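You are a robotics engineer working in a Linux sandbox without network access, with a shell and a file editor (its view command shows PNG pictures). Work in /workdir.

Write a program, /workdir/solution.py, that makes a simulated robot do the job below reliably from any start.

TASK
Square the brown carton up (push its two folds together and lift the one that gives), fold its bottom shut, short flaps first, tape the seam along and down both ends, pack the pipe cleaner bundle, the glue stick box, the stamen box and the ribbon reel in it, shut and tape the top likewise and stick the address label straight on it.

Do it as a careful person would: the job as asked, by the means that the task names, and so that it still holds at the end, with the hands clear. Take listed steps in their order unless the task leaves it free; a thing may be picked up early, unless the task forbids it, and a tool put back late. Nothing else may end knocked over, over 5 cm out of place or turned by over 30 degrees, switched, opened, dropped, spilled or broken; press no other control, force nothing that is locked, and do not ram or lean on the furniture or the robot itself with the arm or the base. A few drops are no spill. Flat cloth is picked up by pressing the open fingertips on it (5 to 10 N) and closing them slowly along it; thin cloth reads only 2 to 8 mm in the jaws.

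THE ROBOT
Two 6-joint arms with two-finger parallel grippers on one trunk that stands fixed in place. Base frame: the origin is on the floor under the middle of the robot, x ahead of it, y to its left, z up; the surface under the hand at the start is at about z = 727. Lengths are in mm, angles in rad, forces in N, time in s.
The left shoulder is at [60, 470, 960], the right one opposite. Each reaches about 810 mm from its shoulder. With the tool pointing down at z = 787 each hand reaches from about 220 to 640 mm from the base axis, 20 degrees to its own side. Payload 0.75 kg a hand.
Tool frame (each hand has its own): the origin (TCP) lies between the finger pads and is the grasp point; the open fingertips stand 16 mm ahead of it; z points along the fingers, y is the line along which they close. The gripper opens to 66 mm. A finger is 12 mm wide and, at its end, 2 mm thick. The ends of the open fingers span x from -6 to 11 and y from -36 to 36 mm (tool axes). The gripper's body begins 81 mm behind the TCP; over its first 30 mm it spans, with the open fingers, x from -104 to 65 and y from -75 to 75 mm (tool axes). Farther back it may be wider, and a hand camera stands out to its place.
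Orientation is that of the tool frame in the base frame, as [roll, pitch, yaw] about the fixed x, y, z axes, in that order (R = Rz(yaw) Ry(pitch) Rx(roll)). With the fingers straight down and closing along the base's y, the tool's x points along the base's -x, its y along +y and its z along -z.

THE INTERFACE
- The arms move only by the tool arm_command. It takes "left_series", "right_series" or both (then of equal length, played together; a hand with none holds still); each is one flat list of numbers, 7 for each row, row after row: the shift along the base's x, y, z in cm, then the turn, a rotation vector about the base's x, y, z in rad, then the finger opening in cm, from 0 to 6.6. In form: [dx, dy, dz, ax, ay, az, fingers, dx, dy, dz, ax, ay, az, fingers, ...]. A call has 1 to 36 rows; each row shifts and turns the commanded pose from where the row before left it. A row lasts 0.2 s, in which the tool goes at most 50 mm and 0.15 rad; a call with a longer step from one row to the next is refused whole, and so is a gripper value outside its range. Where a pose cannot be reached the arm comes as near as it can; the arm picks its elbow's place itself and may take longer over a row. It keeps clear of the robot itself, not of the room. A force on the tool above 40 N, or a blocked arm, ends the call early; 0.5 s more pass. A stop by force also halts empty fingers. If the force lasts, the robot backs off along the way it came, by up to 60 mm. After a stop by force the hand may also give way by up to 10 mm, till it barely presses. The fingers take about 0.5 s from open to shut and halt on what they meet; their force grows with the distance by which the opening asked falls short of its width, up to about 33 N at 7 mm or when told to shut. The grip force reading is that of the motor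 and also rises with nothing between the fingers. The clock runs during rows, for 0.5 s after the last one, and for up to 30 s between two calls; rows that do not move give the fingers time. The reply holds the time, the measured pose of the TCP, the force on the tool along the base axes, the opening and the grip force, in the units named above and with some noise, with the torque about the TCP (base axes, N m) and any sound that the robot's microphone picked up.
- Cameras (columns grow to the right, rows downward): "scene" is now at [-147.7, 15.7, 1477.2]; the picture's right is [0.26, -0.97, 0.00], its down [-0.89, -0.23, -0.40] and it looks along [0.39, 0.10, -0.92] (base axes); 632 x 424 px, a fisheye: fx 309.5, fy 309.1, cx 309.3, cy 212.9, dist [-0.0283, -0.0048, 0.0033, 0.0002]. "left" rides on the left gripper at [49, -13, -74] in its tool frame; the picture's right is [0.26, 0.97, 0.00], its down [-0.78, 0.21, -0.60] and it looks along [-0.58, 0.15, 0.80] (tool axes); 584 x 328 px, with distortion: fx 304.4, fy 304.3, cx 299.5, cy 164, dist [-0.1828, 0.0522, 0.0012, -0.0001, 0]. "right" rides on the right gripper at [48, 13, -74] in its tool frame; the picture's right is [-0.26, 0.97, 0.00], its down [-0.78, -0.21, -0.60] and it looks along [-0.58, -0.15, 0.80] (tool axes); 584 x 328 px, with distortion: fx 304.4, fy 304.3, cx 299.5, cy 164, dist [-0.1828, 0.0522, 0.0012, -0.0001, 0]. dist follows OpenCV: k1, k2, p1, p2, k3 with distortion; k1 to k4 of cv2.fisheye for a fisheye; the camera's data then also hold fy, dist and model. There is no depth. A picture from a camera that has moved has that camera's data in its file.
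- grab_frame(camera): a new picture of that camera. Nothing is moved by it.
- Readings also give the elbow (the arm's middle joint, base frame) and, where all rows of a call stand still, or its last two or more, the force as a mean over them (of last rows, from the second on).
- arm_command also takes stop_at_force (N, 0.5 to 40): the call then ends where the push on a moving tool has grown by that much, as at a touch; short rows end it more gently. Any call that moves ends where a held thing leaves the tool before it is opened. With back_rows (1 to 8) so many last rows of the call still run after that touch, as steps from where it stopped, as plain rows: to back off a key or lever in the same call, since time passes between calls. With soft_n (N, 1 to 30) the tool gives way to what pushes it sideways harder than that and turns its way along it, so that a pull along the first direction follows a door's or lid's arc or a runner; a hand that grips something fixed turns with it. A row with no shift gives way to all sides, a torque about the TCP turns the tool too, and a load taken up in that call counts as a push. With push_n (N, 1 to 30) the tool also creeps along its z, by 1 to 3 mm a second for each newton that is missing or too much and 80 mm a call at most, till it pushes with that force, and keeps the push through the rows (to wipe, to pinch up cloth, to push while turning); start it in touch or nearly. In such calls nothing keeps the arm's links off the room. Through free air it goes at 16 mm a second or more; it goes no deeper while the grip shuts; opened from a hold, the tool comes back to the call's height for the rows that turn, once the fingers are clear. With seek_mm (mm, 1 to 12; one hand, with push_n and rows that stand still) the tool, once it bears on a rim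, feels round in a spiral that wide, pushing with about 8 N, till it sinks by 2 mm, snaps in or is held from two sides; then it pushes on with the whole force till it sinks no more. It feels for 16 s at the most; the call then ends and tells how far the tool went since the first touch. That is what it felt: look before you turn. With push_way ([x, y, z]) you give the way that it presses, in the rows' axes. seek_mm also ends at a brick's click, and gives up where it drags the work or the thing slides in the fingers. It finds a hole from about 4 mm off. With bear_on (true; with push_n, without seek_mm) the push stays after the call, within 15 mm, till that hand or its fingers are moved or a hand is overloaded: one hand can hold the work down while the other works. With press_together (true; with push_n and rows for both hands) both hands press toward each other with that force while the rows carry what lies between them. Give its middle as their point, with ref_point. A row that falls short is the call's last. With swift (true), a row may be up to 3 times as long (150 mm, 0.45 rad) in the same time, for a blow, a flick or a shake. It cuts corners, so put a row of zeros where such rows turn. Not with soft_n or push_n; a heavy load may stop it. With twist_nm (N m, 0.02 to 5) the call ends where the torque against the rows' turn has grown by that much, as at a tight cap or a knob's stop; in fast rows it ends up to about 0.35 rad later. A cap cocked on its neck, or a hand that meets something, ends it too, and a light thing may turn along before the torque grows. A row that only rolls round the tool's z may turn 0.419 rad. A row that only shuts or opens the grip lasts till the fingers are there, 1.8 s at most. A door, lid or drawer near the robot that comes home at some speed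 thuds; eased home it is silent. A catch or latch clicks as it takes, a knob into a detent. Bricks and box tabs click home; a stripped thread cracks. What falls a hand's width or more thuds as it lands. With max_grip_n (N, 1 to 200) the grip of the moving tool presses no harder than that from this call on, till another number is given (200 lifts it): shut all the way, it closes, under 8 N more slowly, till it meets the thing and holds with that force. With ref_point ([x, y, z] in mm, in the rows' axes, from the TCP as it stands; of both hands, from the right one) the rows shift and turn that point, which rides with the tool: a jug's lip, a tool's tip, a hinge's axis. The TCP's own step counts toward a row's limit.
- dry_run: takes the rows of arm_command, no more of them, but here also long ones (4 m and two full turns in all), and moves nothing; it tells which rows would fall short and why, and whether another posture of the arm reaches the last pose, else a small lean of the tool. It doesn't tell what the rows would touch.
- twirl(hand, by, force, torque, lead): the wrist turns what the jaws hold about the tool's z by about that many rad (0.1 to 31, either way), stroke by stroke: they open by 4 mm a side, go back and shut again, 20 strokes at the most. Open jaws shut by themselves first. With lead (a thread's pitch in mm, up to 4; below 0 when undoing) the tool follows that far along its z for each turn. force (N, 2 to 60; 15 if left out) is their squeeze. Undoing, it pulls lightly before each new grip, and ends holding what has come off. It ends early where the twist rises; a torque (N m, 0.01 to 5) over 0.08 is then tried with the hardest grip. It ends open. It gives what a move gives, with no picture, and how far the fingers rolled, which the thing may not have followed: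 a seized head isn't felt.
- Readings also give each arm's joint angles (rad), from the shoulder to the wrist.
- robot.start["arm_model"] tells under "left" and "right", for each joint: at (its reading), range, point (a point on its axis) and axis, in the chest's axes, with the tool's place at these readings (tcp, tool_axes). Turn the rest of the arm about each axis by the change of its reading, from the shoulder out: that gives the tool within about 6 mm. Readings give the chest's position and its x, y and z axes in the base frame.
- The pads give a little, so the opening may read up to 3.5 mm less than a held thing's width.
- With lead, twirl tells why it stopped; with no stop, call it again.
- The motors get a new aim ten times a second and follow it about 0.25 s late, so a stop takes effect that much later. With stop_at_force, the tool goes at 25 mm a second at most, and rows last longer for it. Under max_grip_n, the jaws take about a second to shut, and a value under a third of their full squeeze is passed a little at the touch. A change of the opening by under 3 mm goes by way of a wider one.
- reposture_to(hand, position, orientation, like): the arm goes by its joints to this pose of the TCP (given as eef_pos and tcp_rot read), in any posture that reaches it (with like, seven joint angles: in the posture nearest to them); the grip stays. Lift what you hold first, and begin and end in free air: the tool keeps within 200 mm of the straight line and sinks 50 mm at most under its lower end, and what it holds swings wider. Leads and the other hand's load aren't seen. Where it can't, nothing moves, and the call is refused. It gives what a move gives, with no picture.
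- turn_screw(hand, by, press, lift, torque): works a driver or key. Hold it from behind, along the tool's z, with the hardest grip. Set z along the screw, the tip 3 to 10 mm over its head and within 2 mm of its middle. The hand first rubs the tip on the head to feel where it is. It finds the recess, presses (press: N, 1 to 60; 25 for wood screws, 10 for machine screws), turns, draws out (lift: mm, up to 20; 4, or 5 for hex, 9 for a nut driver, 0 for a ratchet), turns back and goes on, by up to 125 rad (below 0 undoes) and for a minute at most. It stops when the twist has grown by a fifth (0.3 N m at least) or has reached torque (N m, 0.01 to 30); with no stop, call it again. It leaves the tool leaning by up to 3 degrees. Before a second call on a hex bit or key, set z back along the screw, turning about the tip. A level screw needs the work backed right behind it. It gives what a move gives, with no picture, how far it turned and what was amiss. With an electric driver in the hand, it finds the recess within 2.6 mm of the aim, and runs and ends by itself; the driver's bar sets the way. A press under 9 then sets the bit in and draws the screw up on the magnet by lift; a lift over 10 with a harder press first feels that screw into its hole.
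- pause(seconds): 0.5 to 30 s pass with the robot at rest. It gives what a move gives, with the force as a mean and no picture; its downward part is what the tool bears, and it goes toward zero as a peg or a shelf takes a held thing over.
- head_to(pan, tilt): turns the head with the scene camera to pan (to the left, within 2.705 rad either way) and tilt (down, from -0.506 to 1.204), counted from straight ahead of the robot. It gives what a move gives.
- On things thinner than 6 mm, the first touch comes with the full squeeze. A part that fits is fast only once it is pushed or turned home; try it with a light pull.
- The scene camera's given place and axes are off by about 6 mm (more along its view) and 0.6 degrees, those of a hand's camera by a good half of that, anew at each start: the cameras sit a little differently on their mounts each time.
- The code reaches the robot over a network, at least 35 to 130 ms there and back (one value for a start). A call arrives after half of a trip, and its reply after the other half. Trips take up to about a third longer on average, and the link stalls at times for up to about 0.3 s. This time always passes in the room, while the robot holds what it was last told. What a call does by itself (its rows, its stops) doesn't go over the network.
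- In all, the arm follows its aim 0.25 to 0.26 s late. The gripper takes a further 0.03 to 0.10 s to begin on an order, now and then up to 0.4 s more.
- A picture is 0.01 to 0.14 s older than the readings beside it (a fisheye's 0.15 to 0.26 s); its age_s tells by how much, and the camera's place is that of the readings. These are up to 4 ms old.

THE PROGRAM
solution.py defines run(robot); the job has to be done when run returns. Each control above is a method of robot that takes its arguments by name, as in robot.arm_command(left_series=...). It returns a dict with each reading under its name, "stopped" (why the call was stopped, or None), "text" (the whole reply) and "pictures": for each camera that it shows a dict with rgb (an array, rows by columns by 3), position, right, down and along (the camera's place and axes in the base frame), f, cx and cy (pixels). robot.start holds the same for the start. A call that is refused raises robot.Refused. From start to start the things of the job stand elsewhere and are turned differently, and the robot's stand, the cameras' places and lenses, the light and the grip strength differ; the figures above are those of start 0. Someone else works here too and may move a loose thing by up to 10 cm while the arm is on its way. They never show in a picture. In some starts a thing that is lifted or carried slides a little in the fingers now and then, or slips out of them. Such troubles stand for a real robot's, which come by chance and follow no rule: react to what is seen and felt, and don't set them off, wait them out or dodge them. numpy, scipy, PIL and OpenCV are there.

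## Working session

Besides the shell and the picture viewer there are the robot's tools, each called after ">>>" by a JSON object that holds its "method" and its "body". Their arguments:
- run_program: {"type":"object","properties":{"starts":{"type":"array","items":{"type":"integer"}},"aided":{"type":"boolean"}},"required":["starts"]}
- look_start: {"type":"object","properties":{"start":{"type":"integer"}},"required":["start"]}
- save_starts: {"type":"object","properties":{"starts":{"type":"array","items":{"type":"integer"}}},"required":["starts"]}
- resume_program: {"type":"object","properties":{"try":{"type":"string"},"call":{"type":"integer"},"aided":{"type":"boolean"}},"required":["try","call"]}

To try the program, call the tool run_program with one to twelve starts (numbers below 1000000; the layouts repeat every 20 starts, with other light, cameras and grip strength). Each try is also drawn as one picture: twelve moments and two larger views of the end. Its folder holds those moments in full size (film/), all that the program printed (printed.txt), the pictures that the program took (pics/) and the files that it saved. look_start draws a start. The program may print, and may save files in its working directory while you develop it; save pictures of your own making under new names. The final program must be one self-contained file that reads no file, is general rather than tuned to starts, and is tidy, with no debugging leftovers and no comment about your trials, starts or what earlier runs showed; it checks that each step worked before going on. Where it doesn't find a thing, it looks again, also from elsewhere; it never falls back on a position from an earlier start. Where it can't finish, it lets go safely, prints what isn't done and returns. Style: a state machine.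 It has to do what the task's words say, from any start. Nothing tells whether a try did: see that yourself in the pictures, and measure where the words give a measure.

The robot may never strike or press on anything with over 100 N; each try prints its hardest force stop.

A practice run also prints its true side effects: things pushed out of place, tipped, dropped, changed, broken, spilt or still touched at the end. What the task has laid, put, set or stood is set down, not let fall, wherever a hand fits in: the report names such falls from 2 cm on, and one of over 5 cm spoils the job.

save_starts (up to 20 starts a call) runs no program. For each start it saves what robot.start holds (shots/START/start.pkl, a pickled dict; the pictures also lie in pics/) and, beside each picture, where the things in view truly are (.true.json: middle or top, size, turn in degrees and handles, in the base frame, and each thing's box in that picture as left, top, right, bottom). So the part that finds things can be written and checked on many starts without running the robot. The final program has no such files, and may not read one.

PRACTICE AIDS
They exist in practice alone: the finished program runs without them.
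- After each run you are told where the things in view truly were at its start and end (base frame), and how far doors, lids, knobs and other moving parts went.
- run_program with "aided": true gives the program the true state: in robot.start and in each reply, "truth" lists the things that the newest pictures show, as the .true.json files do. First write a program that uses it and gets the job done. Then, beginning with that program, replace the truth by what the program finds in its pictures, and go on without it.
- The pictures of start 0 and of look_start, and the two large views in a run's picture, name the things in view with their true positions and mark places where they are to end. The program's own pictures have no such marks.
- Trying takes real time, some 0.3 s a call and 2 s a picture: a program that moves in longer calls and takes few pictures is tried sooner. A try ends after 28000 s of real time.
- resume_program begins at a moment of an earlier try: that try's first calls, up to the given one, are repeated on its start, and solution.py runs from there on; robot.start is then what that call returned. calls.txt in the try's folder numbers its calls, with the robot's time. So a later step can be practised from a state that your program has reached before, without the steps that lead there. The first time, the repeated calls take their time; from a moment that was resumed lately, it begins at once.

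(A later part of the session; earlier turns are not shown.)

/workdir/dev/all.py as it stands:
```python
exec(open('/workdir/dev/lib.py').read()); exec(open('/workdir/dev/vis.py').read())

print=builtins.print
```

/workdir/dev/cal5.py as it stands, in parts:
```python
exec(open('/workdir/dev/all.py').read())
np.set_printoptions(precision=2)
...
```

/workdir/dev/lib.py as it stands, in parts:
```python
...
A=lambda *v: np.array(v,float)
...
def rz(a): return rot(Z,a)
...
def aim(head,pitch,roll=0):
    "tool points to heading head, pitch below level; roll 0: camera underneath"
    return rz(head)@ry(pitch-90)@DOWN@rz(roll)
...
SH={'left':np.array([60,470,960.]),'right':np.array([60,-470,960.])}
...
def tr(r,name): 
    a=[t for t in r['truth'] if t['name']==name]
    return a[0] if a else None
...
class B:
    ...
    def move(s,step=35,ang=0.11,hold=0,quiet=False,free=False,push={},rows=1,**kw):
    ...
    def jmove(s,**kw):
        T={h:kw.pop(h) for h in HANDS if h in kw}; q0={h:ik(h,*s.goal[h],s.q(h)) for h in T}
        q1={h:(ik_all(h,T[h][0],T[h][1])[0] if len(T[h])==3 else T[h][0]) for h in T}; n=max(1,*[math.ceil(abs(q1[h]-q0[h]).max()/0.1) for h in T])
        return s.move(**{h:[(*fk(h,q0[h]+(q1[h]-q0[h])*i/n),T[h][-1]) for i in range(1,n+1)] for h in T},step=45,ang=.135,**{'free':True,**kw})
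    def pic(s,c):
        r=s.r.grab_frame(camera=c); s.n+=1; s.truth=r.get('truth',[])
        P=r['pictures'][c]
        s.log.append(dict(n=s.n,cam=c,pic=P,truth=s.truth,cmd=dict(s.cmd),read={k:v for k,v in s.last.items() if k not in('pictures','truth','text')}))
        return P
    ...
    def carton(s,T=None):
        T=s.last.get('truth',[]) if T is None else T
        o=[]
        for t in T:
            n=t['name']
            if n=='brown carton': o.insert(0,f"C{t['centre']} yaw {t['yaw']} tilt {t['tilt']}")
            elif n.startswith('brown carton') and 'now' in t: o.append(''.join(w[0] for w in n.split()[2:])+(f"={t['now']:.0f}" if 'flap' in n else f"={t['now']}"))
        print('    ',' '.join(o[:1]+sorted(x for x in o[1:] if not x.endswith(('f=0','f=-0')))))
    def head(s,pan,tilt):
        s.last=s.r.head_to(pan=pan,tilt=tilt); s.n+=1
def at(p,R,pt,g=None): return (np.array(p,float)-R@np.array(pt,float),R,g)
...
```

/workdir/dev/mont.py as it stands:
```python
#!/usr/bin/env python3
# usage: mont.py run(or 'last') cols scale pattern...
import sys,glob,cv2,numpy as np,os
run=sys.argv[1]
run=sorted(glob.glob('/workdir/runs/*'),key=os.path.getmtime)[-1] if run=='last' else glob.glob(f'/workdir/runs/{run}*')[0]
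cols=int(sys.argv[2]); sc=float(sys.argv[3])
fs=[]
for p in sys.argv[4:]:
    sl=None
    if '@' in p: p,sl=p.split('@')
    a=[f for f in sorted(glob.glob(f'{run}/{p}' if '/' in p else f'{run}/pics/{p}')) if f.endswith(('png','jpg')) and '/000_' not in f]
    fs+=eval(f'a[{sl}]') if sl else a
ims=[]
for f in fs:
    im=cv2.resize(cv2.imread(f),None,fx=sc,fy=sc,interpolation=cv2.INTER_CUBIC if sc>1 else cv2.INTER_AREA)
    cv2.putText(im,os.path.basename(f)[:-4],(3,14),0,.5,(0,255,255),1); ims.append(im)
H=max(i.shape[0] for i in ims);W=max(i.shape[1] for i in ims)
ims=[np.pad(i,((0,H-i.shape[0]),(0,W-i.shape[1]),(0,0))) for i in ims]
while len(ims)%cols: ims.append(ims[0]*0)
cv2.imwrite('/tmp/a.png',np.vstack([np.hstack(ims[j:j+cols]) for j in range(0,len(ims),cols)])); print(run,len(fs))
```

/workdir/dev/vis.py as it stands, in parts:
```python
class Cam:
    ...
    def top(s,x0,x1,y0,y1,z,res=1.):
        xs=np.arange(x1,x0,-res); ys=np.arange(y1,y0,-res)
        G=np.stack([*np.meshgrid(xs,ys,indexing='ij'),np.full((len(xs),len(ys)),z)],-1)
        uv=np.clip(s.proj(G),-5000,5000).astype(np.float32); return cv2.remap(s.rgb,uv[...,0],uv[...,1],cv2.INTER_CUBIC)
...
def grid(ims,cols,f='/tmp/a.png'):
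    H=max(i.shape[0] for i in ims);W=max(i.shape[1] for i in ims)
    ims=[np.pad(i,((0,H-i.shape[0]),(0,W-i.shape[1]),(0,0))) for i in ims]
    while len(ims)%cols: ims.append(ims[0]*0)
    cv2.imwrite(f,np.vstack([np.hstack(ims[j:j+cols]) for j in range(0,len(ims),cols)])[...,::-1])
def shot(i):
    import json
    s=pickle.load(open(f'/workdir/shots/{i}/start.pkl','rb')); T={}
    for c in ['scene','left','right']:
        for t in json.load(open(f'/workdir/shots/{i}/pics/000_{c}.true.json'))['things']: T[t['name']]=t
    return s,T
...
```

```bash
cd /workdir && dev/pr; python3 dev/mont.py last 3 0.8 '*'
```

```text
#4 10s l [432.8  22.  746.5] e [-0.2 -0.4  0.9] [ 0.1 -0.1 -0. ] F [-4  5  2] w 66.1
#4 10s r [ 432.4 -384.2  747. ] e [-0.6 -0.   0.1] [ 0.   0.  -0.2] F [-6 -1  6] w 66.1
#5 11s l [436.5  15.3 746.3] e [3.5 3.9 0.8] [-0.1 -0.3  0.1] F [-5  6  3] w 66.1
#5 11s r [ 433.3 -384.4  747. ] e [  0.3 -11.2   0. ] [-0.   0.  -0.6] F [-7 -7 12] w 66.1
     C[433.0, -105.0, 729.0] yaw -90.0 tilt 0 bw=178.0 lw=2.0
   TEXT ['stopped in row 5 (right hand): the force on the tool passed its limit at 40 N (the readings are from after the stop); the commanded pose is now the measured one']
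#6 12s l [421.9  -1.1 748. ] e [-11.1 -12.6   2.5] [-0.7 -0.5 -1.3] F [ 2 -3  0] w 66.1
#6 12s r [ 433.6 -379.2  747.3] e [ 0.6 -6.   0.4] [ 0.2  0.1 -0.9] F [0 1 0] w 66.1
     C[435.0, -113.0, 729.0] yaw -91.0 tilt 0 bw=178.0 lw=2.0
#7 14s l [421.4  -4.  748.5] e [-0.5 -2.8  0.4] [-0.3 -0.1  1. ] F [-1 13  4] w 66.1
#7 14s r [ 431.4 -377.6  754.5] e [-1.6 -4.4  2.6] [ 0.2  0.9 -0.7] F [  2 -13  -4] w 66.1
     C[435.0, -114.0, 730.0] yaw -91.0 tilt 1 bw=178.0 lw=2.0
#8 15s l [422.1  -4.9 749.5] e [ 0.2 -3.8  1.5] [-0.3 -1.2 -0.8] F [ 0 15  2] w 65.9
#8 15s r [ 429.5 -376.5  759.7] e [-3.5 -3.5  2.8] [0.2 1.1 0.3] F [  2 -16  -5] w 66.1
     C[437.0, -113.0, 731.0] yaw -90.0 tilt 2 bw=177.9 lw=2.1
#9 16s l [422.   -4.9 749.4] e [ 0.1 -3.7  1.3] [-0.2 -1.2 -0.7] F [-1 22  5] w 65.9
#9 16s r [ 429.5 -374.9  765.8] e [-3.5 -2.1  2.8] [0.3 1.1 0.6] F [  2 -22  -2] w 66.1
     C[437.0, -113.0, 729.0] yaw -90.0 tilt 0 bw=172.0 lw=8.0
#10 18s l [422.9  -5.  749.4] e [ 0.9 -3.8  1.4] [-0.2 -1.3 -0.3] F [-1 22  6] w 65.7
#10 18s r [ 430.  -374.1  774.1] e [-3.  -1.6  5.1] [0.4 0.6 0.5] F [  1 -22   0] w 66.1
     C[437.0, -114.0, 729.0] yaw -90.0 tilt 0 bw=168.6 lw=11.5
/workdir/runs/011_start16 3
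```

```bash
cd /workdir
python3 dev/mont.py 004 3 1 '*right*@0:9'
```

```text
/workdir/runs/004_start12 9
```

View /tmp/a.png

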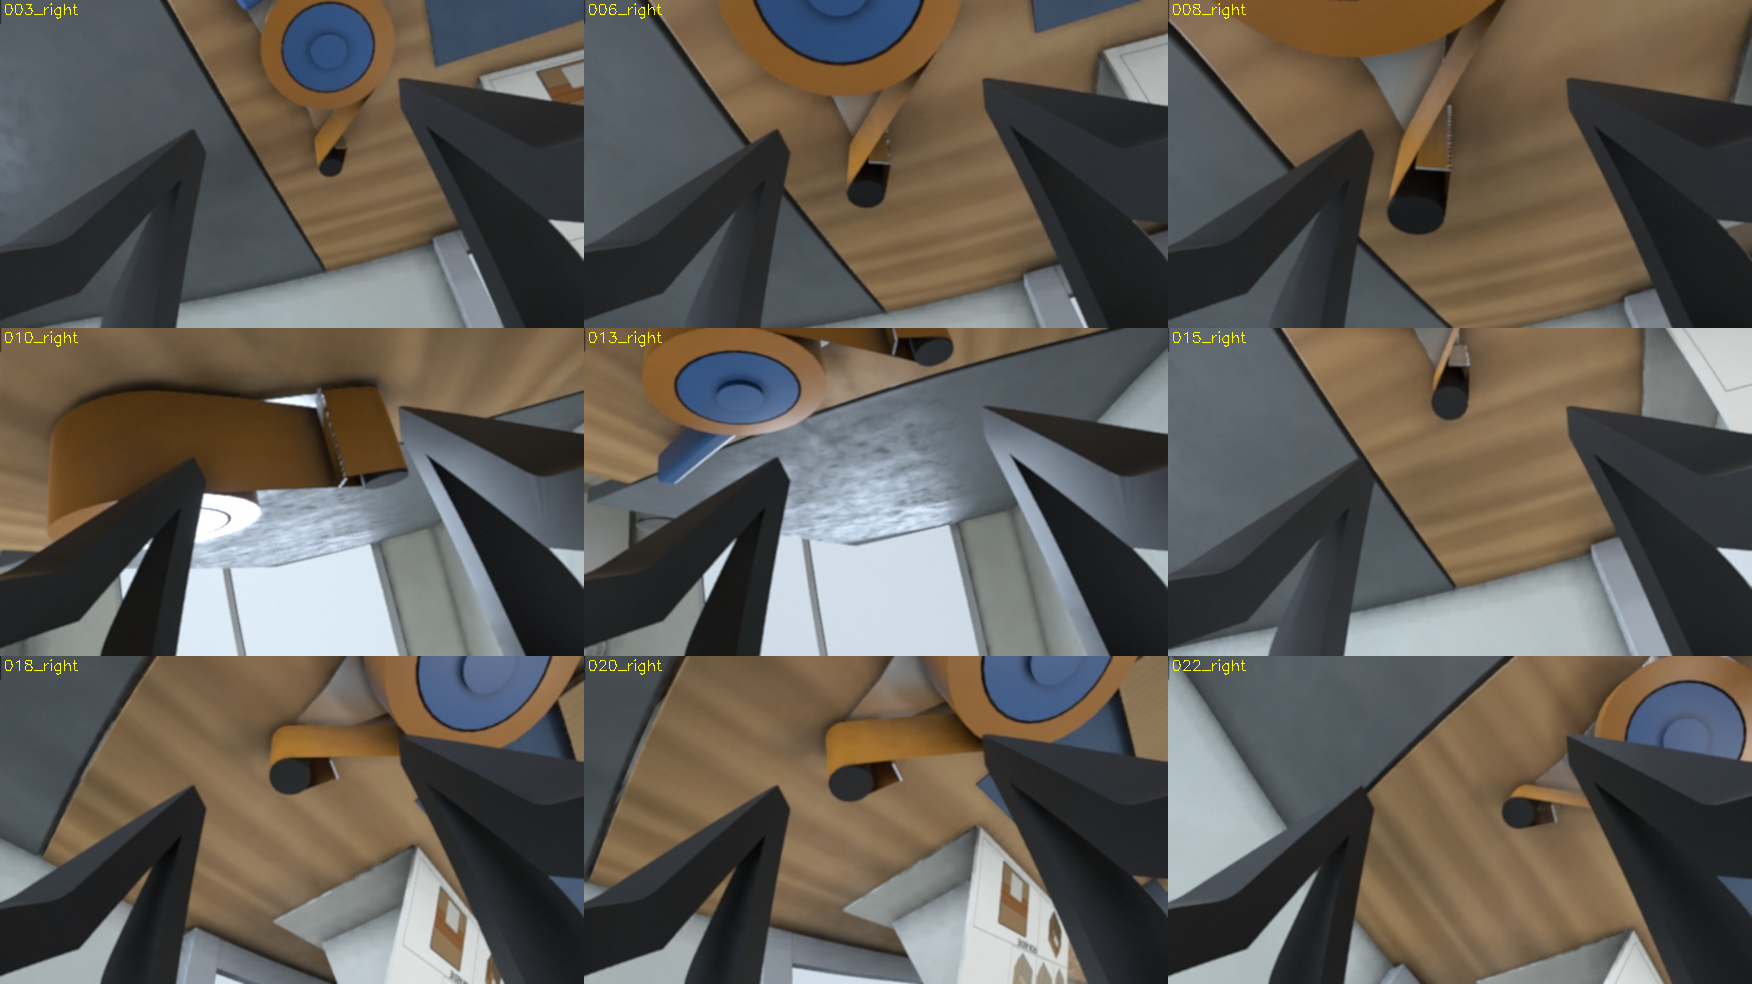

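```bash
cd /workdir && cat > /tmp/l.py <<'E'
exec(open('/workdir/dev/all.py').read())
ims=[]
for i in range(20):
    s,T=shot(i); c=T['brown carton']; u=rz(c['yaw'])@X; p=np.array(c['centre'])
    L=p-105*u; R=p+255*u
    it=[T[n] for n in('pipe cleaner bundle','glue stick box','stamen box','ribbon reel') if n in T]
    g=T.get('blue tape gun'); f=T.get('label feeder'); lf=T.get('carton leaflet')
    print(i,'yaw',c['yaw']+90,'L',L[:2].round(),'R',R[:2].round(),'dL',round(np.linalg.norm((L-SH['left'])[:2])),'items',[[int(v) for v in t['centre'][:2]] for t in it],'feed',f and f['centre'][:2],'leaf',lf and lf['centre'][:2],'gun',g and g['centre'][:2])
    im=Cam(s['pictures']['scene']).top(130,800,-720,380,740,2.5)
    cv2.putText(im,str(i),(3,14),0,.5,(255,255,0),1)
    for sh in SH.values(): cv2.circle(im,(int((380-sh[1])/2.5),int((800-sh[0])/2.5)),int(600/2.5),(0,255,0),1)
    ims.append(im)
grid(ims,4)
E
python3 /tmp/l.py
```

```text
Traceback (most recent call last):
  File "/tmp/l.py", line 4, in <module>
    s,T=shot(i); c=T['brown carton']; u=rz(c['yaw'])@X; p=np.array(c['centre'])
                   ~^^^^^^^^^^^^^^^^
KeyError: 'brown carton'
```

View /tmp/a.png

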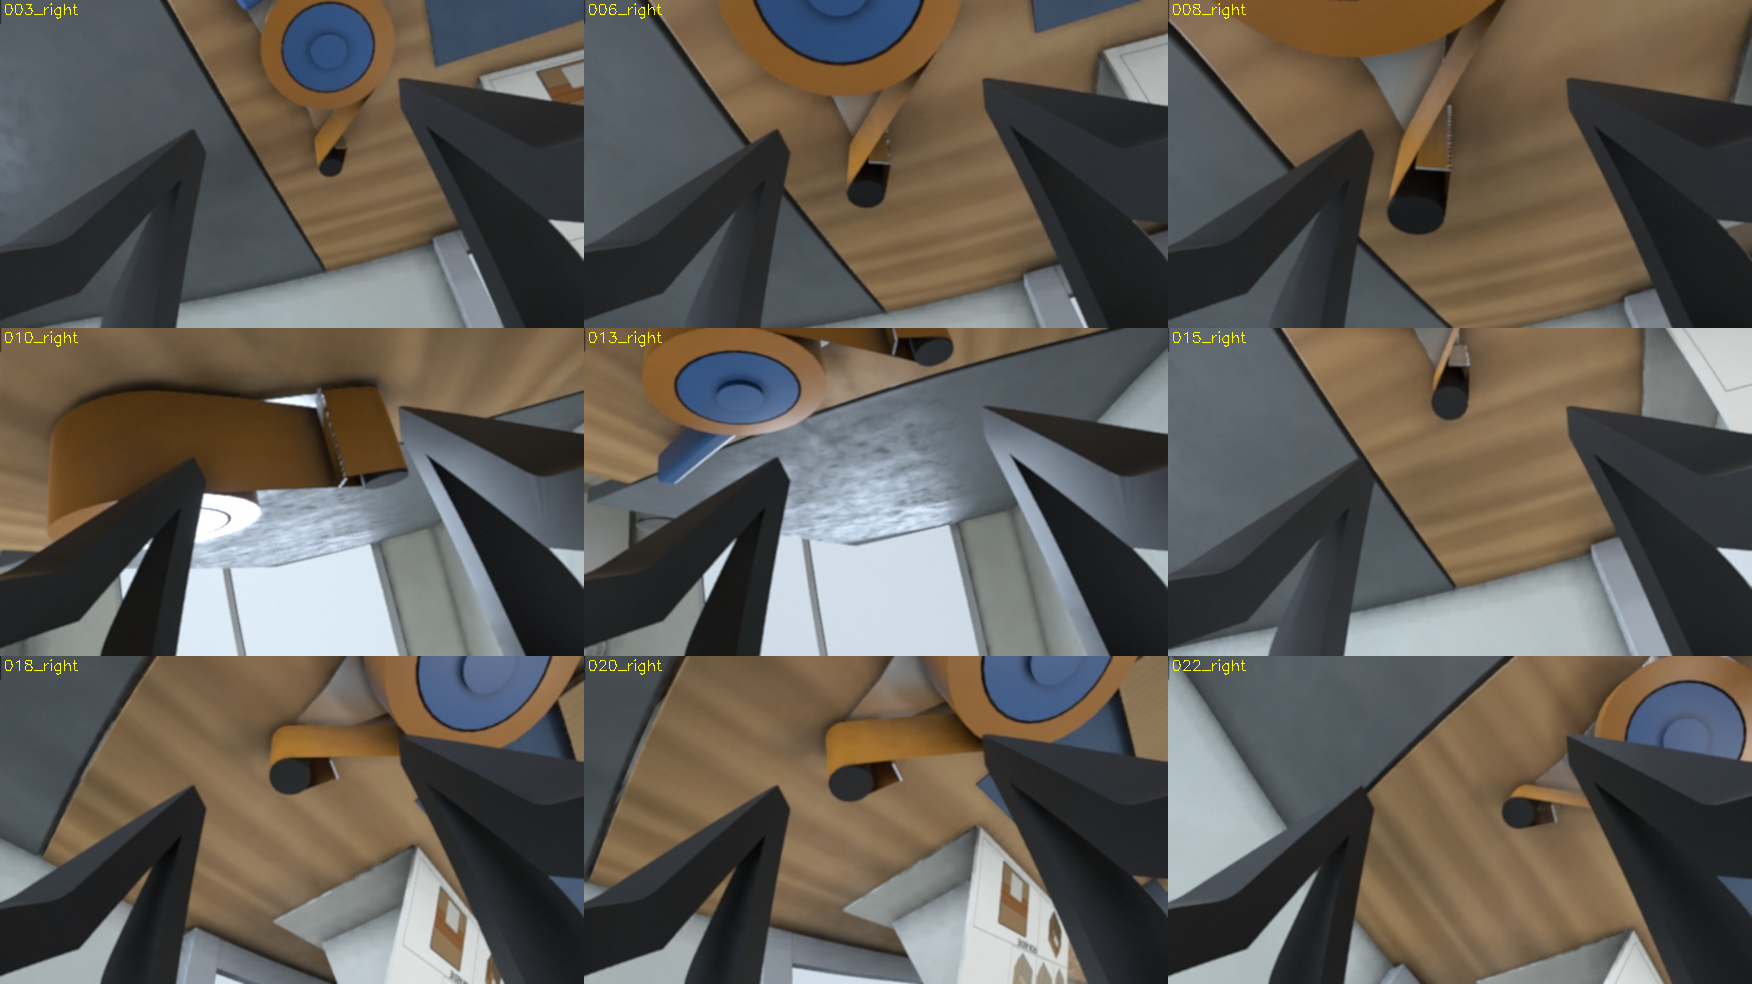

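```bash
cd /workdir && rm /tmp/a.png; python3 - <<'E'
s=open('/tmp/l.py').read()
s=s.replace("c=T['brown carton']; u=rz(c['yaw'])@X; p=np.array(c['centre'])","""c=T.get('brown carton')
    if not c:
        t=T.get('brown carton inside')
        if not t: print(i,list(T)); continue
        c=dict(yaw=t['yaw'],centre=np.array(t['top'])+rz(t['yaw'])@Y*45)
    u=rz(c['yaw'])@X; p=np.array(c['centre'])""")
open('/tmp/l.py','w').write(s)
E
python3 /tmp/l.py
```

```text
0 yaw -33.0 L [ 435. -139.] R [ 239. -441.] dL 716 items [[330, -2], [234, 61], [258, 133], [342, 101]] feed [503.0, 19.0] leaf [689.0, -287.0] gun None
1 yaw -20.0 L [ 543. -175.] R [ 420. -514.] dL 806 items [[333, -119], [422, 11], [305, 27], [455, -67]] feed [594.0, 40.0] leaf None gun None
2 yaw -26.0 L [ 458. -123.] R [ 300. -446.] dL 714 items [[299, -30], [226, 39], [236, -129], [265, 121]] feed [516.0, 78.0] leaf None gun None
3 yaw -4.0 L [460. -92.] R [ 435. -451.] dL 690 items [[411, 34], [355, 89], [351, 151], [456, 103]] feed [595.0, 92.0] leaf None gun None
4 yaw 17.0 L [399.  -4.] R [ 505. -348.] dL 583 items [[432, 141], [475, 232], [318, 282], [311, 202]] feed [628.0, 223.0] leaf None gun None
5 yaw -6.0 L [ 489. -129.] R [ 451. -487.] dL 737 items [[311, -17], [344, 49], [272, 124], [424, 126]] feed [591.0, 55.0] leaf None gun None
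6 yaw -6.0 L [ 457. -145.] R [ 419. -503.] dL 732 items [[337, -72], [398, 50], [310, 91], [302, 16]] feed [506.0, 52.0] leaf None gun None
7 yaw 12.0 L [ 366. -201.] R [ 441. -553.] dL 738 items [[313, -68], [304, -11], [291, 66], [386, 75]] feed [551.0, -20.0] leaf None gun None
8 yaw 24.0 L [385. -12.] R [ 532. -341.] dL 582 items [[423, 69], [407, 143], [332, 241], [498, 227]] feed [619.0, 158.0] leaf None gun None
9 yaw 0.0 L [ 333. -100.] R [ 333. -460.] dL 632 items [[343, -56], [298, 42], [233, 132], [333, 132]] feed [494.0, 45.0] leaf [727.0, -300.0] gun None
10 yaw -7.0 L [487. -99.] R [ 443. -456.] dL 711 items [[334, -23], [326, 56], [293, 146], [385, 138]] feed [494.0, 46.0] leaf None gun None
11 yaw 22.0 L [382.   8.] R [ 517. -325.] dL 563 items [[367, 139], [387, 199], [298, 289], [407, 283]] feed [519.0, 231.0] leaf None gun None
12 yaw -1.0 L [375. -93.] R [ 369. -453.] dL 645 items [[393, -8], [321, 139], [427, 111], [577, 37]] feed [556.0, 143.0] leaf None gun [520.0, -559.0]
13 yaw -5.0 L [ 514. -100.] R [ 483. -459.] dL 729 items [[369, -24], [402, 51], [321, 143], [500, 61]] feed [645.0, 46.0] leaf None gun None
14 yaw -10.0 L [ 368. -156.] R [ 306. -510.] dL 697 items [[394, -78], [341, 17], [272, 90], [442, 15]] feed [589.0, 8.0] leaf None gun None
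15 yaw 11.0 L [347. -98.] R [ 416. -451.] dL 636 items [[287, 31], [394, 100], [279, 183], [289, 109]] feed None leaf [750.0, -246.0] gun None
16 yaw 0.0 L [433.   0.] R [ 433. -360.] dL 600 items [[383, 82], [363, 155], [376, 247], [488, 140]] feed [594.0, 145.0] leaf None gun None
17 yaw 0.0 L [ 433. -150.] R [ 433. -510.] dL 724 items [[428, -82], [363, 5], [349, 73], [466, 69]] feed [594.0, -5.0] leaf None gun None
18 yaw -12.0 L [ 410. -171.] R [ 335. -523.] dL 731 items [[363, -79], [383, 15], [243, -32], [396, 88]] feed [539.0, -34.0] leaf None gun None
19 yaw 4.0 L [370. -25.] R [ 395. -384.] dL 584 items [[417, 28], [286, 120], [396, 109], [460, 222]] feed [594.0, 123.0] leaf None gun None
```

View /tmp/a.png

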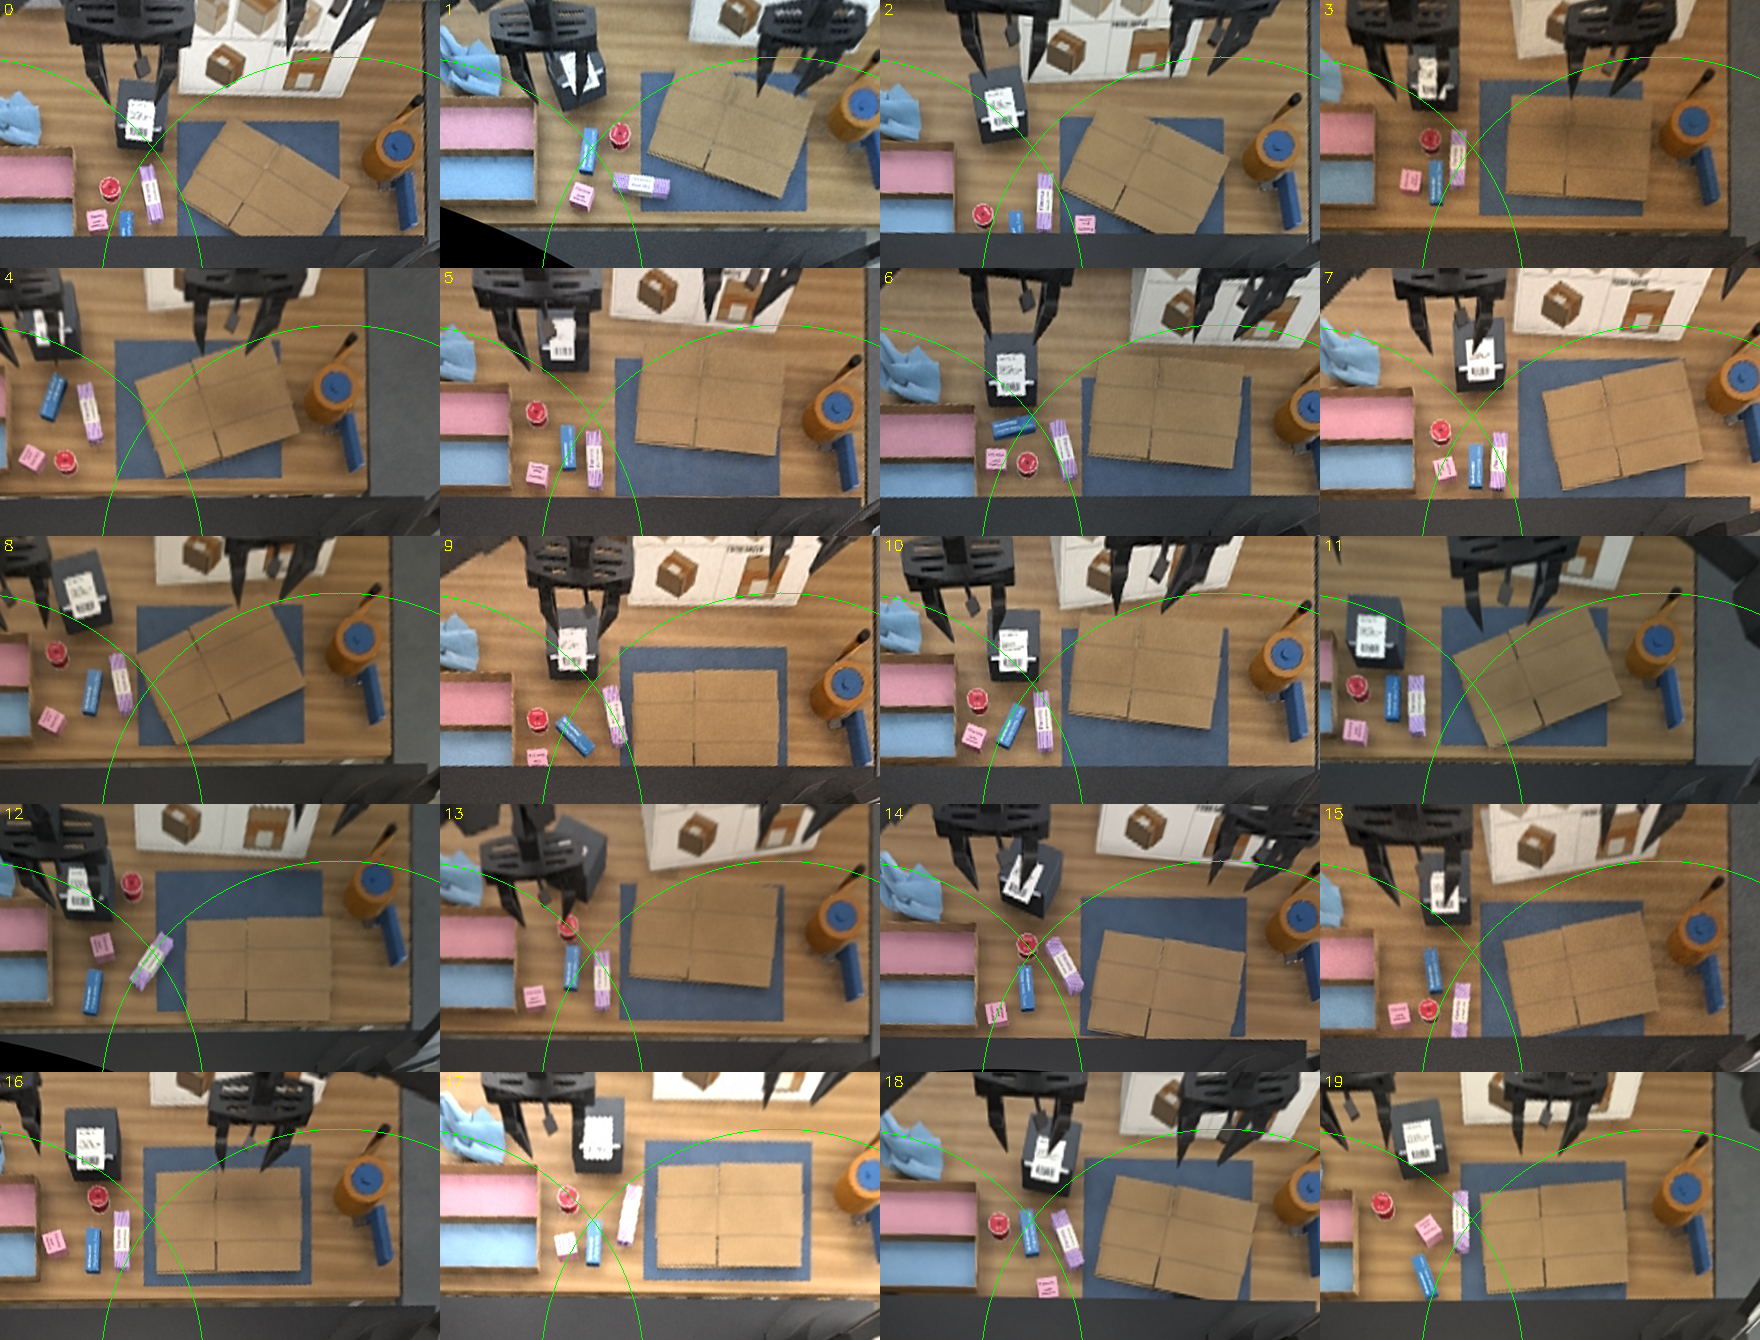

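```bash
cd /workdir && cat > dev/e1.py <<'E'
def ang(b):
    return max([t['now'] if 'back' not in t['name'] else 180-t['now'] for t in b.last['truth'] if t['name'].endswith('wall')])
def main(b):
    b.head(-0.3,0.9)
    TL=(-6,0,16); y0=0; x0=433
    pl,pr,zl,zr=60,62,737,737
    RL=aim(-90,pl); RR=aim(90,pr)
    b.jmove(left=at([x0,y0+12,775],RL,TL,66),right=at([x0,y0-372,775],RR,TL,66),quiet=True)
    b.move(left=at([x0,y0+12,750],RL,TL,66),right=at([x0,y0-372,750],RR,TL,66),free=True,quiet=True)
    b.move(left=at([x0,y0+12,zl],RL,TL,66),right=at([x0,y0-372,zr],RR,TL,66),step=5)
    b.move(left=at([x0,y0,zl],RL,TL,66),right=at([x0,y0-360,zr],RR,TL,66),step=5); b.carton()
    b.move(left=(None,None,66),right=(None,None,66),push={'left':-8*Y,'right':8*Y},rows=5); b.carton()
    b.pic('right');b.pic('left')
    for dz,F in((8,10),(16,12),(22,14),(30,14)):
        b.move(left=(None,None,66),right=at([x0,y0-360+dz*dz/300,zr+dz],RR,TL,66),step=2,push={'left':-F*Y,'right':F*Y}); b.carton()
        if b.last['stopped'] or ang(b)>8: break
    if ang(b)<6: return
    t=tr(b.last,'brown carton'); y1=t['centre'][1]-105
    def arc(th,r,o=3.5):
        a=math.radians(th); return at([x0,y1-r*math.cos(a)-o*math.sin(a),730.5+r*math.sin(a)-o*math.cos(a)],RR,TL,66)
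    for th,r,F in((20,150,8),(35,148,5),(50,146,3),(65,143,2)):
        b.move(left=(None,None,66),right=arc(th,r),step=8,push={'left':-F*Y,'right':F*Y}); b.carton()
    b.pic('scene')
    b.move(left=(None,None,66),right=arc(65,143,40),step=8,push={'left':0*Y,'right':0*Y}); b.carton()
    for th in(80,90,100,110):
        b.move(right=arc(th,140),step=8); b.carton()
    b.pic('scene');b.pic('right');b.pic('left')
    for th in(95,80,65):
        b.move(right=arc(th,140),step=8,quiet=True); b.carton()
    b.last=b.r.pause(seconds=10); b.carton()
E
cat dev/lib.py dev/e1.py > solution.py
```

```text
(no output)
```

>>> {"method": "run_program", "body": {"starts": [16], "aided": true}}

```text
start 16: the program ran to its end; ended at 19 s after 12 calls; force stops 0; side effects: post carton right is still touched; post carton back is still touched; post carton left is still touched; picture: runs/012_start16/film.png
truly, at the start (base frame, mm): brown carton middle [433.0, -105.0, 729.0], turned -90.0 degrees; pipe cleaner bundle middle [383.0, 82.0, 737.0], turned 0.0 degrees; brown carton inside top [388.0, -105.0, 805.0], turned -90.0 degrees; glue stick box middle [363.0, 155.0, 734.0], turned -2.0 degrees; stamen box middle [376.0, 247.0, 739.0], turned -163.0 degrees; ribbon reel middle [488.0, 140.0, 737.0], turned 92.0 degrees; address label middle [556.0, 145.0, 800.0], turned -90.0 degrees; brown carton front bottom flap middle [344.0, -105.0, 729.0], turned to 0.0 degrees (shut 90.0, open 0.0); brown carton back bottom flap middle [344.0, -255.0, 738.0], turned to 0.0 degrees (shut 90.0, open 0.0); brown carton left bottom flap middle [348.0, -75.0, 735.0], turned to 0.0 degrees (shut 90.0, open 0.0); brown carton back wall middle [433.0, -255.0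, 738.0], turned to 178.0 degrees (shut 90.0, open 0.0); brown carton left wall middle [433.0, -75.0, 735.0], turned to 2.0 degrees (shut 90.0, open 0.0); brown carton front top flap middle [522.0, -105.0, 729.0], turned to 0.0 degrees (shut 90.0, open 0.0); brown carton back top flap middle [522.0, -255.0, 738.0], turned to 0.0 degrees (shut 90.0, open 0.0); brown carton left top flap middle [518.0, -75.0, 735.0], turned to 0.0 degrees (shut 90.0, open 0.0); label feeder middle [594.0, 145.0, 762.0], turned -90.0 degrees
truly, at the end (base frame, mm): brown carton middle [436.0, -104.0, 738.0], turned -89.0 degrees; pipe cleaner bundle middle [383.0, 82.0, 737.0], turned 0.0 degrees; brown carton inside top [391.0, -98.0, 814.0], turned -89.0 degrees; glue stick box middle [363.0, 155.0, 734.0], turned -2.0 degrees; stamen box middle [376.0, 247.0, 739.0], turned -163.0 degrees; ribbon reel middle [488.0, 140.0, 737.0], turned 92.0 degrees; address label middle [556.0, 145.0, 800.0], turned -90.0 degrees; brown carton left wall middle [435.0, -73.0, 742.0], turned to 2.1 degrees (shut 90.0, open 0.0); brown carton right wall middle [440.0, -283.0, 757.0], turned to 2.0 degrees (shut 90.0, open 0.0); brown carton right bottom flap middle [355.0, -285.0, 757.0], turned to -0.0 degrees (shut 90.0, open 0.0); brown carton left bottom flap middle [350.0, -75.0, 742.0], turned to 0.0 degrees (shut 90.0, open 0.0); brown carton back wall middle [439.0, -252.0, 761.0], turned to 178.0 degrees (shut 90.0, open 0.0); brown carton left top flap middle [520.0, -71.0, 742.0], turned to 0.0 degrees (shut 90.0, open 0.0); brown carton right top flap middle [525.0, -281.0, 757.0], turned to -0.0 degrees (shut 90.0, open 0.0); brown carton back bottom flap middle [351.0, -255.0, 761.0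], turned to 0.0 degrees (shut 90.0, open 0.0); brown carton front bottom flap middle [347.0, -106.0, 738.0], turned to 0.1 degrees (shut 90.0, open 0.0)
truly, parts that move: brown carton front bottom flap turns from 90 (shut) to 0 (open) degrees: 0 at the start, 0 to 0.1 on the way, 0.1 at the end; brown carton back bottom flap turns from 90 (shut) to 0 (open) degrees: 0 at the start, 0 to 0 on the way, 0 at the end; brown carton left bottom flap turns from 90 (shut) to 0 (open) degrees: 0 at the start, 0 to 0 on the way, 0 at the end; brown carton back wall turns from 90 (shut) to 0 (open) degrees: 178 at the start, 178 to 178 on the way, 178 at the end; brown carton left wall turns from 90 (shut) to 0 (open) degrees: 2 at the start, 2 to 2.1 on the way, 2.1 at the end; brown carton front top flap turns from 90 (shut) to 0 (open) degrees: 0 at the start, 0 to 0 on the way, 0 at the end; brown carton back top flap turns from 90 (shut) to 0 (open) degrees: 0 at the start, 0 to 0 on the way, 0 at the end; brown carton left top flap turns from 90 (shut) to 0 (open) degrees: 0 at the start, 0 to 0 on the way, 0 at the end
```

```bash
cd /workdir && dev/pr; python3 dev/mont.py last 3 0.8 '*'
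```

```text
#4 10s l [431.9  24.1 747.2] e [-1.1 -1.1 -0.7] [ 0.1  0.2 -0.1] F [-4  4  1] w 66.1
#4 10s r [ 431.9 -385.3  747.7] e [-1.1 -0.5 -0.6] [0.1 0.3 0.2] F [-3  0  3] w 66.1
#5 11s l [433.3  14.5 746.3] e [ 0.3  1.3 -1.6] [-0.   0.1  0.1] F [-4  4  2] w 66.1
#5 11s r [ 433.4 -373.2  747.2] e [ 0.4 -0.4 -1.1] [ 0.1 -0.   0.2] F [-1  0  1] w 66.1
     C[433.0, -105.0, 729.0] yaw -90.0 tilt 0 bw=178.0 lw=2.0
#6 12s l [427.4   6.8 748.8] e [-5.6 -6.4  0.9] [-0.1 -0.7 -1.4] F [-4 15  5] w 66.1
#6 12s r [ 431.2 -368.1  747.4] e [-1.8  4.7 -0.9] [0.2 0.5 0.5] F [ -1 -10   1] w 66.1
     C[433.0, -104.0, 729.0] yaw -89.0 tilt 0 bw=178.0 lw=2.0
#9 14s l [428.3   7.1 748.6] e [-4.7 -6.1  0.7] [-0.  -0.8 -1. ] F [-2 16  6] w 66.1
#9 14s r [ 430.3 -367.2  755.7] e [-2.7  5.4 -0.6] [0.5 0.8 0.8] F [  3 -15  -3] w 66.1
     C[435.0, -104.0, 730.0] yaw -89.0 tilt 1 bw=178.0 lw=2.0 rw=2.0
#10 16s l [428.5   6.6 748.9] e [-4.5 -6.6  1. ] [-0.2 -0.7 -0.7] F [-3 18  7] w 66.1
#10 16s r [ 428.1 -367.1  763.6] e [-4.9  4.9 -0.7] [0.5 1.5 0.5] F [  2 -18  -4] w 66.1
     C[435.0, -104.0, 733.0] yaw -89.0 tilt 3 bw=178.0 lw=2.0 rw=2.0
#11 17s l [427.7   5.3 749. ] e [-5.3 -7.9  1.1] [-0.3 -1.  -1.2] F [-3 22 10] w 66.1
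#11 17s r [ 427.9 -366.8  770.3] e [-5.1  4.4  0. ] [0.5 1.6 0.3] F [  2 -20  -2] w 65.9
     C[435.0, -104.0, 735.0] yaw -89.0 tilt 4 bw=178.0 lw=2.1 rw=2.0
#12 19s l [428.3   5.  749.5] e [-4.7 -8.2  1.7] [-0.3 -1.3 -1.5] F [-2 21  8] w 66.1
#12 19s r [ 429.2 -366.3  779.5] e [-3.8  3.5  1.1] [0.4 1.3 0.2] F [  4 -19  -2] w 65.9
     C[436.0, -104.0, 738.0] yaw -89.0 tilt 5 bw=178.0 lw=2.1 rw=2.0
/workdir/runs/012_start16 2
```

```bash
cd /workdir
cat > dev/e1.py <<'E'
def ang(b):
    return max([t['now'] if 'back' not in t['name'] else 180-t['now'] for t in b.last['truth'] if t['name'].endswith('wall')])
def main(b):
    b.head(-0.3,0.9)
    T0_=(0,0,16)
    b.jmove(right=at([433,-180,760],aim(30,90),T0_,66),quiet=True)
    b.move(right=at([433,-180,739],aim(30,90),T0_,66),step=5,push={'right':-4*Z})
    b.move(right=at([413,-180,739],aim(40,90),T0_,66),step=5); b.carton()
    b.move(right=at([393,-180,739],aim(30,90),T0_,66),step=5); b.carton()
    b.move(right=at([393,-180,790],aim(30,90),T0_,66),push={'right':0*Z})
    t=tr(b.last,'brown carton'); yaw=t['yaw']+90; M=rz(yaw); o=np.array(t['centre'])+M@Y*105; o[2]=0; V=M@Y
    P=lambda y,z:o+M@A(0,y,z)
    RL=aim(-75+yaw,55,90); RR=aim(90+yaw,62,-90)
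    TL=(0,2*np.sign(RL[2,1]),16); TR=(0,2*np.sign(RR[2,1]),16); zl,zr=730.5,735.7
    b.jmove(left=at(P(8,775),RL,TL,0),right=at(P(-368,775),RR,TR,0),quiet=True)
    b.move(left=at(P(8,745),RL,TL,0),right=at(P(-368,750),RR,TR,0),free=True,quiet=True)
    b.move(left=at(P(8,zl),RL,TL,0),right=at(P(-368,zr),RR,TR,0),step=5)
    b.move(left=at(P(0,zl),RL,TL,0),right=at(P(-360,zr),RR,TR,0),step=4); b.carton()
    b.move(left=(None,None,0),right=(None,None,0),push={'left':-7*V,'right':7*V},rows=5); b.carton()
    b.pic('right');b.pic('left')
    for dz,F in((8,8),(16,10),(22,12),(30,14)):
        b.move(left=(None,None,0),right=at(P(-360+dz*dz/300,zr+dz),RR,TR,0),step=2,push={'left':-F*V,'right':F*V}); b.carton()
        if b.last['stopped'] or ang(b)>8: break
    if ang(b)<6: return
    def arc(th,r,o=0):
        a=math.radians(th); return at(P(-210-r*math.cos(a)-o*math.sin(a),730.5+r*math.sin(a)-o*math.cos(a)),RR,TR,0)
    for th,r,F in((20,150,6),(35,148,4),(50,146,3),(65,143,2)):
        b.move(left=(None,None,0),right=arc(th,r),step=8,push={'left':-F*V,'right':F*V}); b.carton()
    b.pic('scene')
    b.move(left=(None,None,0),right=arc(65,143,40),step=8,push={'left':0*Y,'right':0*Y}); b.carton()
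    for th in(80,90,100):
        b.move(right=arc(th,135,3.5),step=8); b.carton()
    b.pic('scene');b.pic('right');b.pic('left')
    for th in(90,80,65):
        b.move(right=arc(th,135,3.5),step=8,quiet=True); b.carton()
    b.last=b.r.pause(seconds=10); b.carton()
E
cat dev/lib.py dev/e1.py > solution.py
```

```text
(no output)
```

>>> {"method": "run_program", "body": {"starts": [16], "aided": true}}

```text
start 16: the program ran to its end; ended at 33 s after 22 calls; force stops 0; side effects: post carton right is still touched; post carton back is still touched; post carton left is still touched; picture: runs/013_start16/film.png
truly, at the start (base frame, mm): brown carton middle [433.0, -105.0, 729.0], turned -90.0 degrees; pipe cleaner bundle middle [383.0, 82.0, 737.0], turned 0.0 degrees; brown carton inside top [388.0, -105.0, 805.0], turned -90.0 degrees; glue stick box middle [363.0, 155.0, 734.0], turned -2.0 degrees; stamen box middle [376.0, 247.0, 739.0], turned -163.0 degrees; ribbon reel middle [488.0, 140.0, 737.0], turned 92.0 degrees; address label middle [556.0, 145.0, 800.0], turned -90.0 degrees; brown carton front bottom flap middle [344.0, -105.0, 729.0], turned to 0.0 degrees (shut 90.0, open 0.0); brown carton back bottom flap middle [344.0, -255.0, 738.0], turned to 0.0 degrees (shut 90.0, open 0.0); brown carton left bottom flap middle [348.0, -75.0, 735.0], turned to 0.0 degrees (shut 90.0, open 0.0); brown carton back wall middle [433.0, -255.0, 738.0], turned to 178.0 degrees (shut 90.0, open 0.0); brown carton left wall middle [433.0, -75.0, 735.0], turned to 2.0 degrees (shut 90.0, open 0.0); brown carton front top flap middle [522.0, -105.0, 729.0], turned to 0.0 degrees (shut 90.0, open 0.0); brown carton back top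 flap middle [522.0, -255.0, 738.0], turned to 0.0 degrees (shut 90.0, open 0.0); brown carton left top flap middle [518.0, -75.0, 735.0], turned to 0.0 degrees (shut 90.0, open 0.0); label feeder middle [594.0, 145.0, 762.0], turned -90.0 degrees
truly, at the end (base frame, mm): brown carton middle [410.0, -101.0, 730.0], turned -89.0 degrees; pipe cleaner bundle middle [383.0, 82.0, 737.0], turned 0.0 degrees; brown carton inside top [366.0, -102.0, 807.0], turned -89.0 degrees; glue stick box middle [363.0, 155.0, 734.0], turned -2.0 degrees; stamen box middle [376.0, 247.0, 739.0], turned -163.0 degrees; address label middle [556.0, 145.0, 800.0], turned -90.0 degrees; brown carton left wall middle [409.0, -45.0, 788.0], turned to 47.7 degrees (shut 90.0, open 0.0); brown carton right wall middle [414.0, -258.0, 787.0], turned to 47.7 degrees (shut 90.0, open 0.0); brown carton left bottom flap middle [324.0, -47.0, 788.0], turned to 0.0 degrees (shut 90.0, open 0.0); brown carton back wall middle [413.0, -201.0, 845.0], turned to 132.3 degrees (shut 90.0, open 0.0); brown carton left top flap middle [494.0, -43.0, 788.0], turned to 0.0 degrees (shut 90.0, open 0.0); brown carton right bottom flap middle [329.0, -260.0, 787.0], turned to -0.0 degrees (shut 90.0, open 0.0); brown carton back bottom flap middle [324.0, -203.0, 845.0], turned to 0.0 degrees (shut 90.0, open 0.0); brown carton front bottom flap middle [321.0, -103.0, 730.0], turned to 0.1 degrees (shut 90.0, open 0.0); brown carton back top flap middle [502.0, -199.0, 845.0], turned to 0.0 degrees (shut 90.0, open 0.0); brown carton front top flap middle [499.0, -99.0, 729.0], turned to 0.1 degrees (shut 90.0, open 0.0)
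truly, parts that move: brown carton front bottom flap turns from 90 (shut) to 0 (open) degrees: 0 at the start, 0 to 0.1 on the way, 0.1 at the end; brown carton back bottom flap turns from 90 (shut) to 0 (open) degrees: 0 at the start, 0 to 0 on the way, 0 at the end; brown carton left bottom flap turns from 90 (shut) to 0 (open) degrees: 0 at the start, 0 to 0 on the way, 0 at the end; brown carton back wall turns from 90 (shut) to 0 (open) degrees: 178 at the start, 114.7 to 178 on the way, 132.3 at the end; brown carton left wall turns from 90 (shut) to 0 (open) degrees: 2 at the start, 2 to 65.3 on the way, 47.7 at the end; brown carton front top flap turns from 90 (shut) to 0 (open) degrees: 0 at the start, 0 to 0.1 on the way, 0.1 at the end; brown carton back top flap turns from 90 (shut) to 0 (open) degrees: 0 at the start, 0 to 0 on the way, 0 at the end; brown carton left top flap turns from 90 (shut) to 0 (open) degrees: 0 at the start, 0 to 0 on the way, 0 at the end
```

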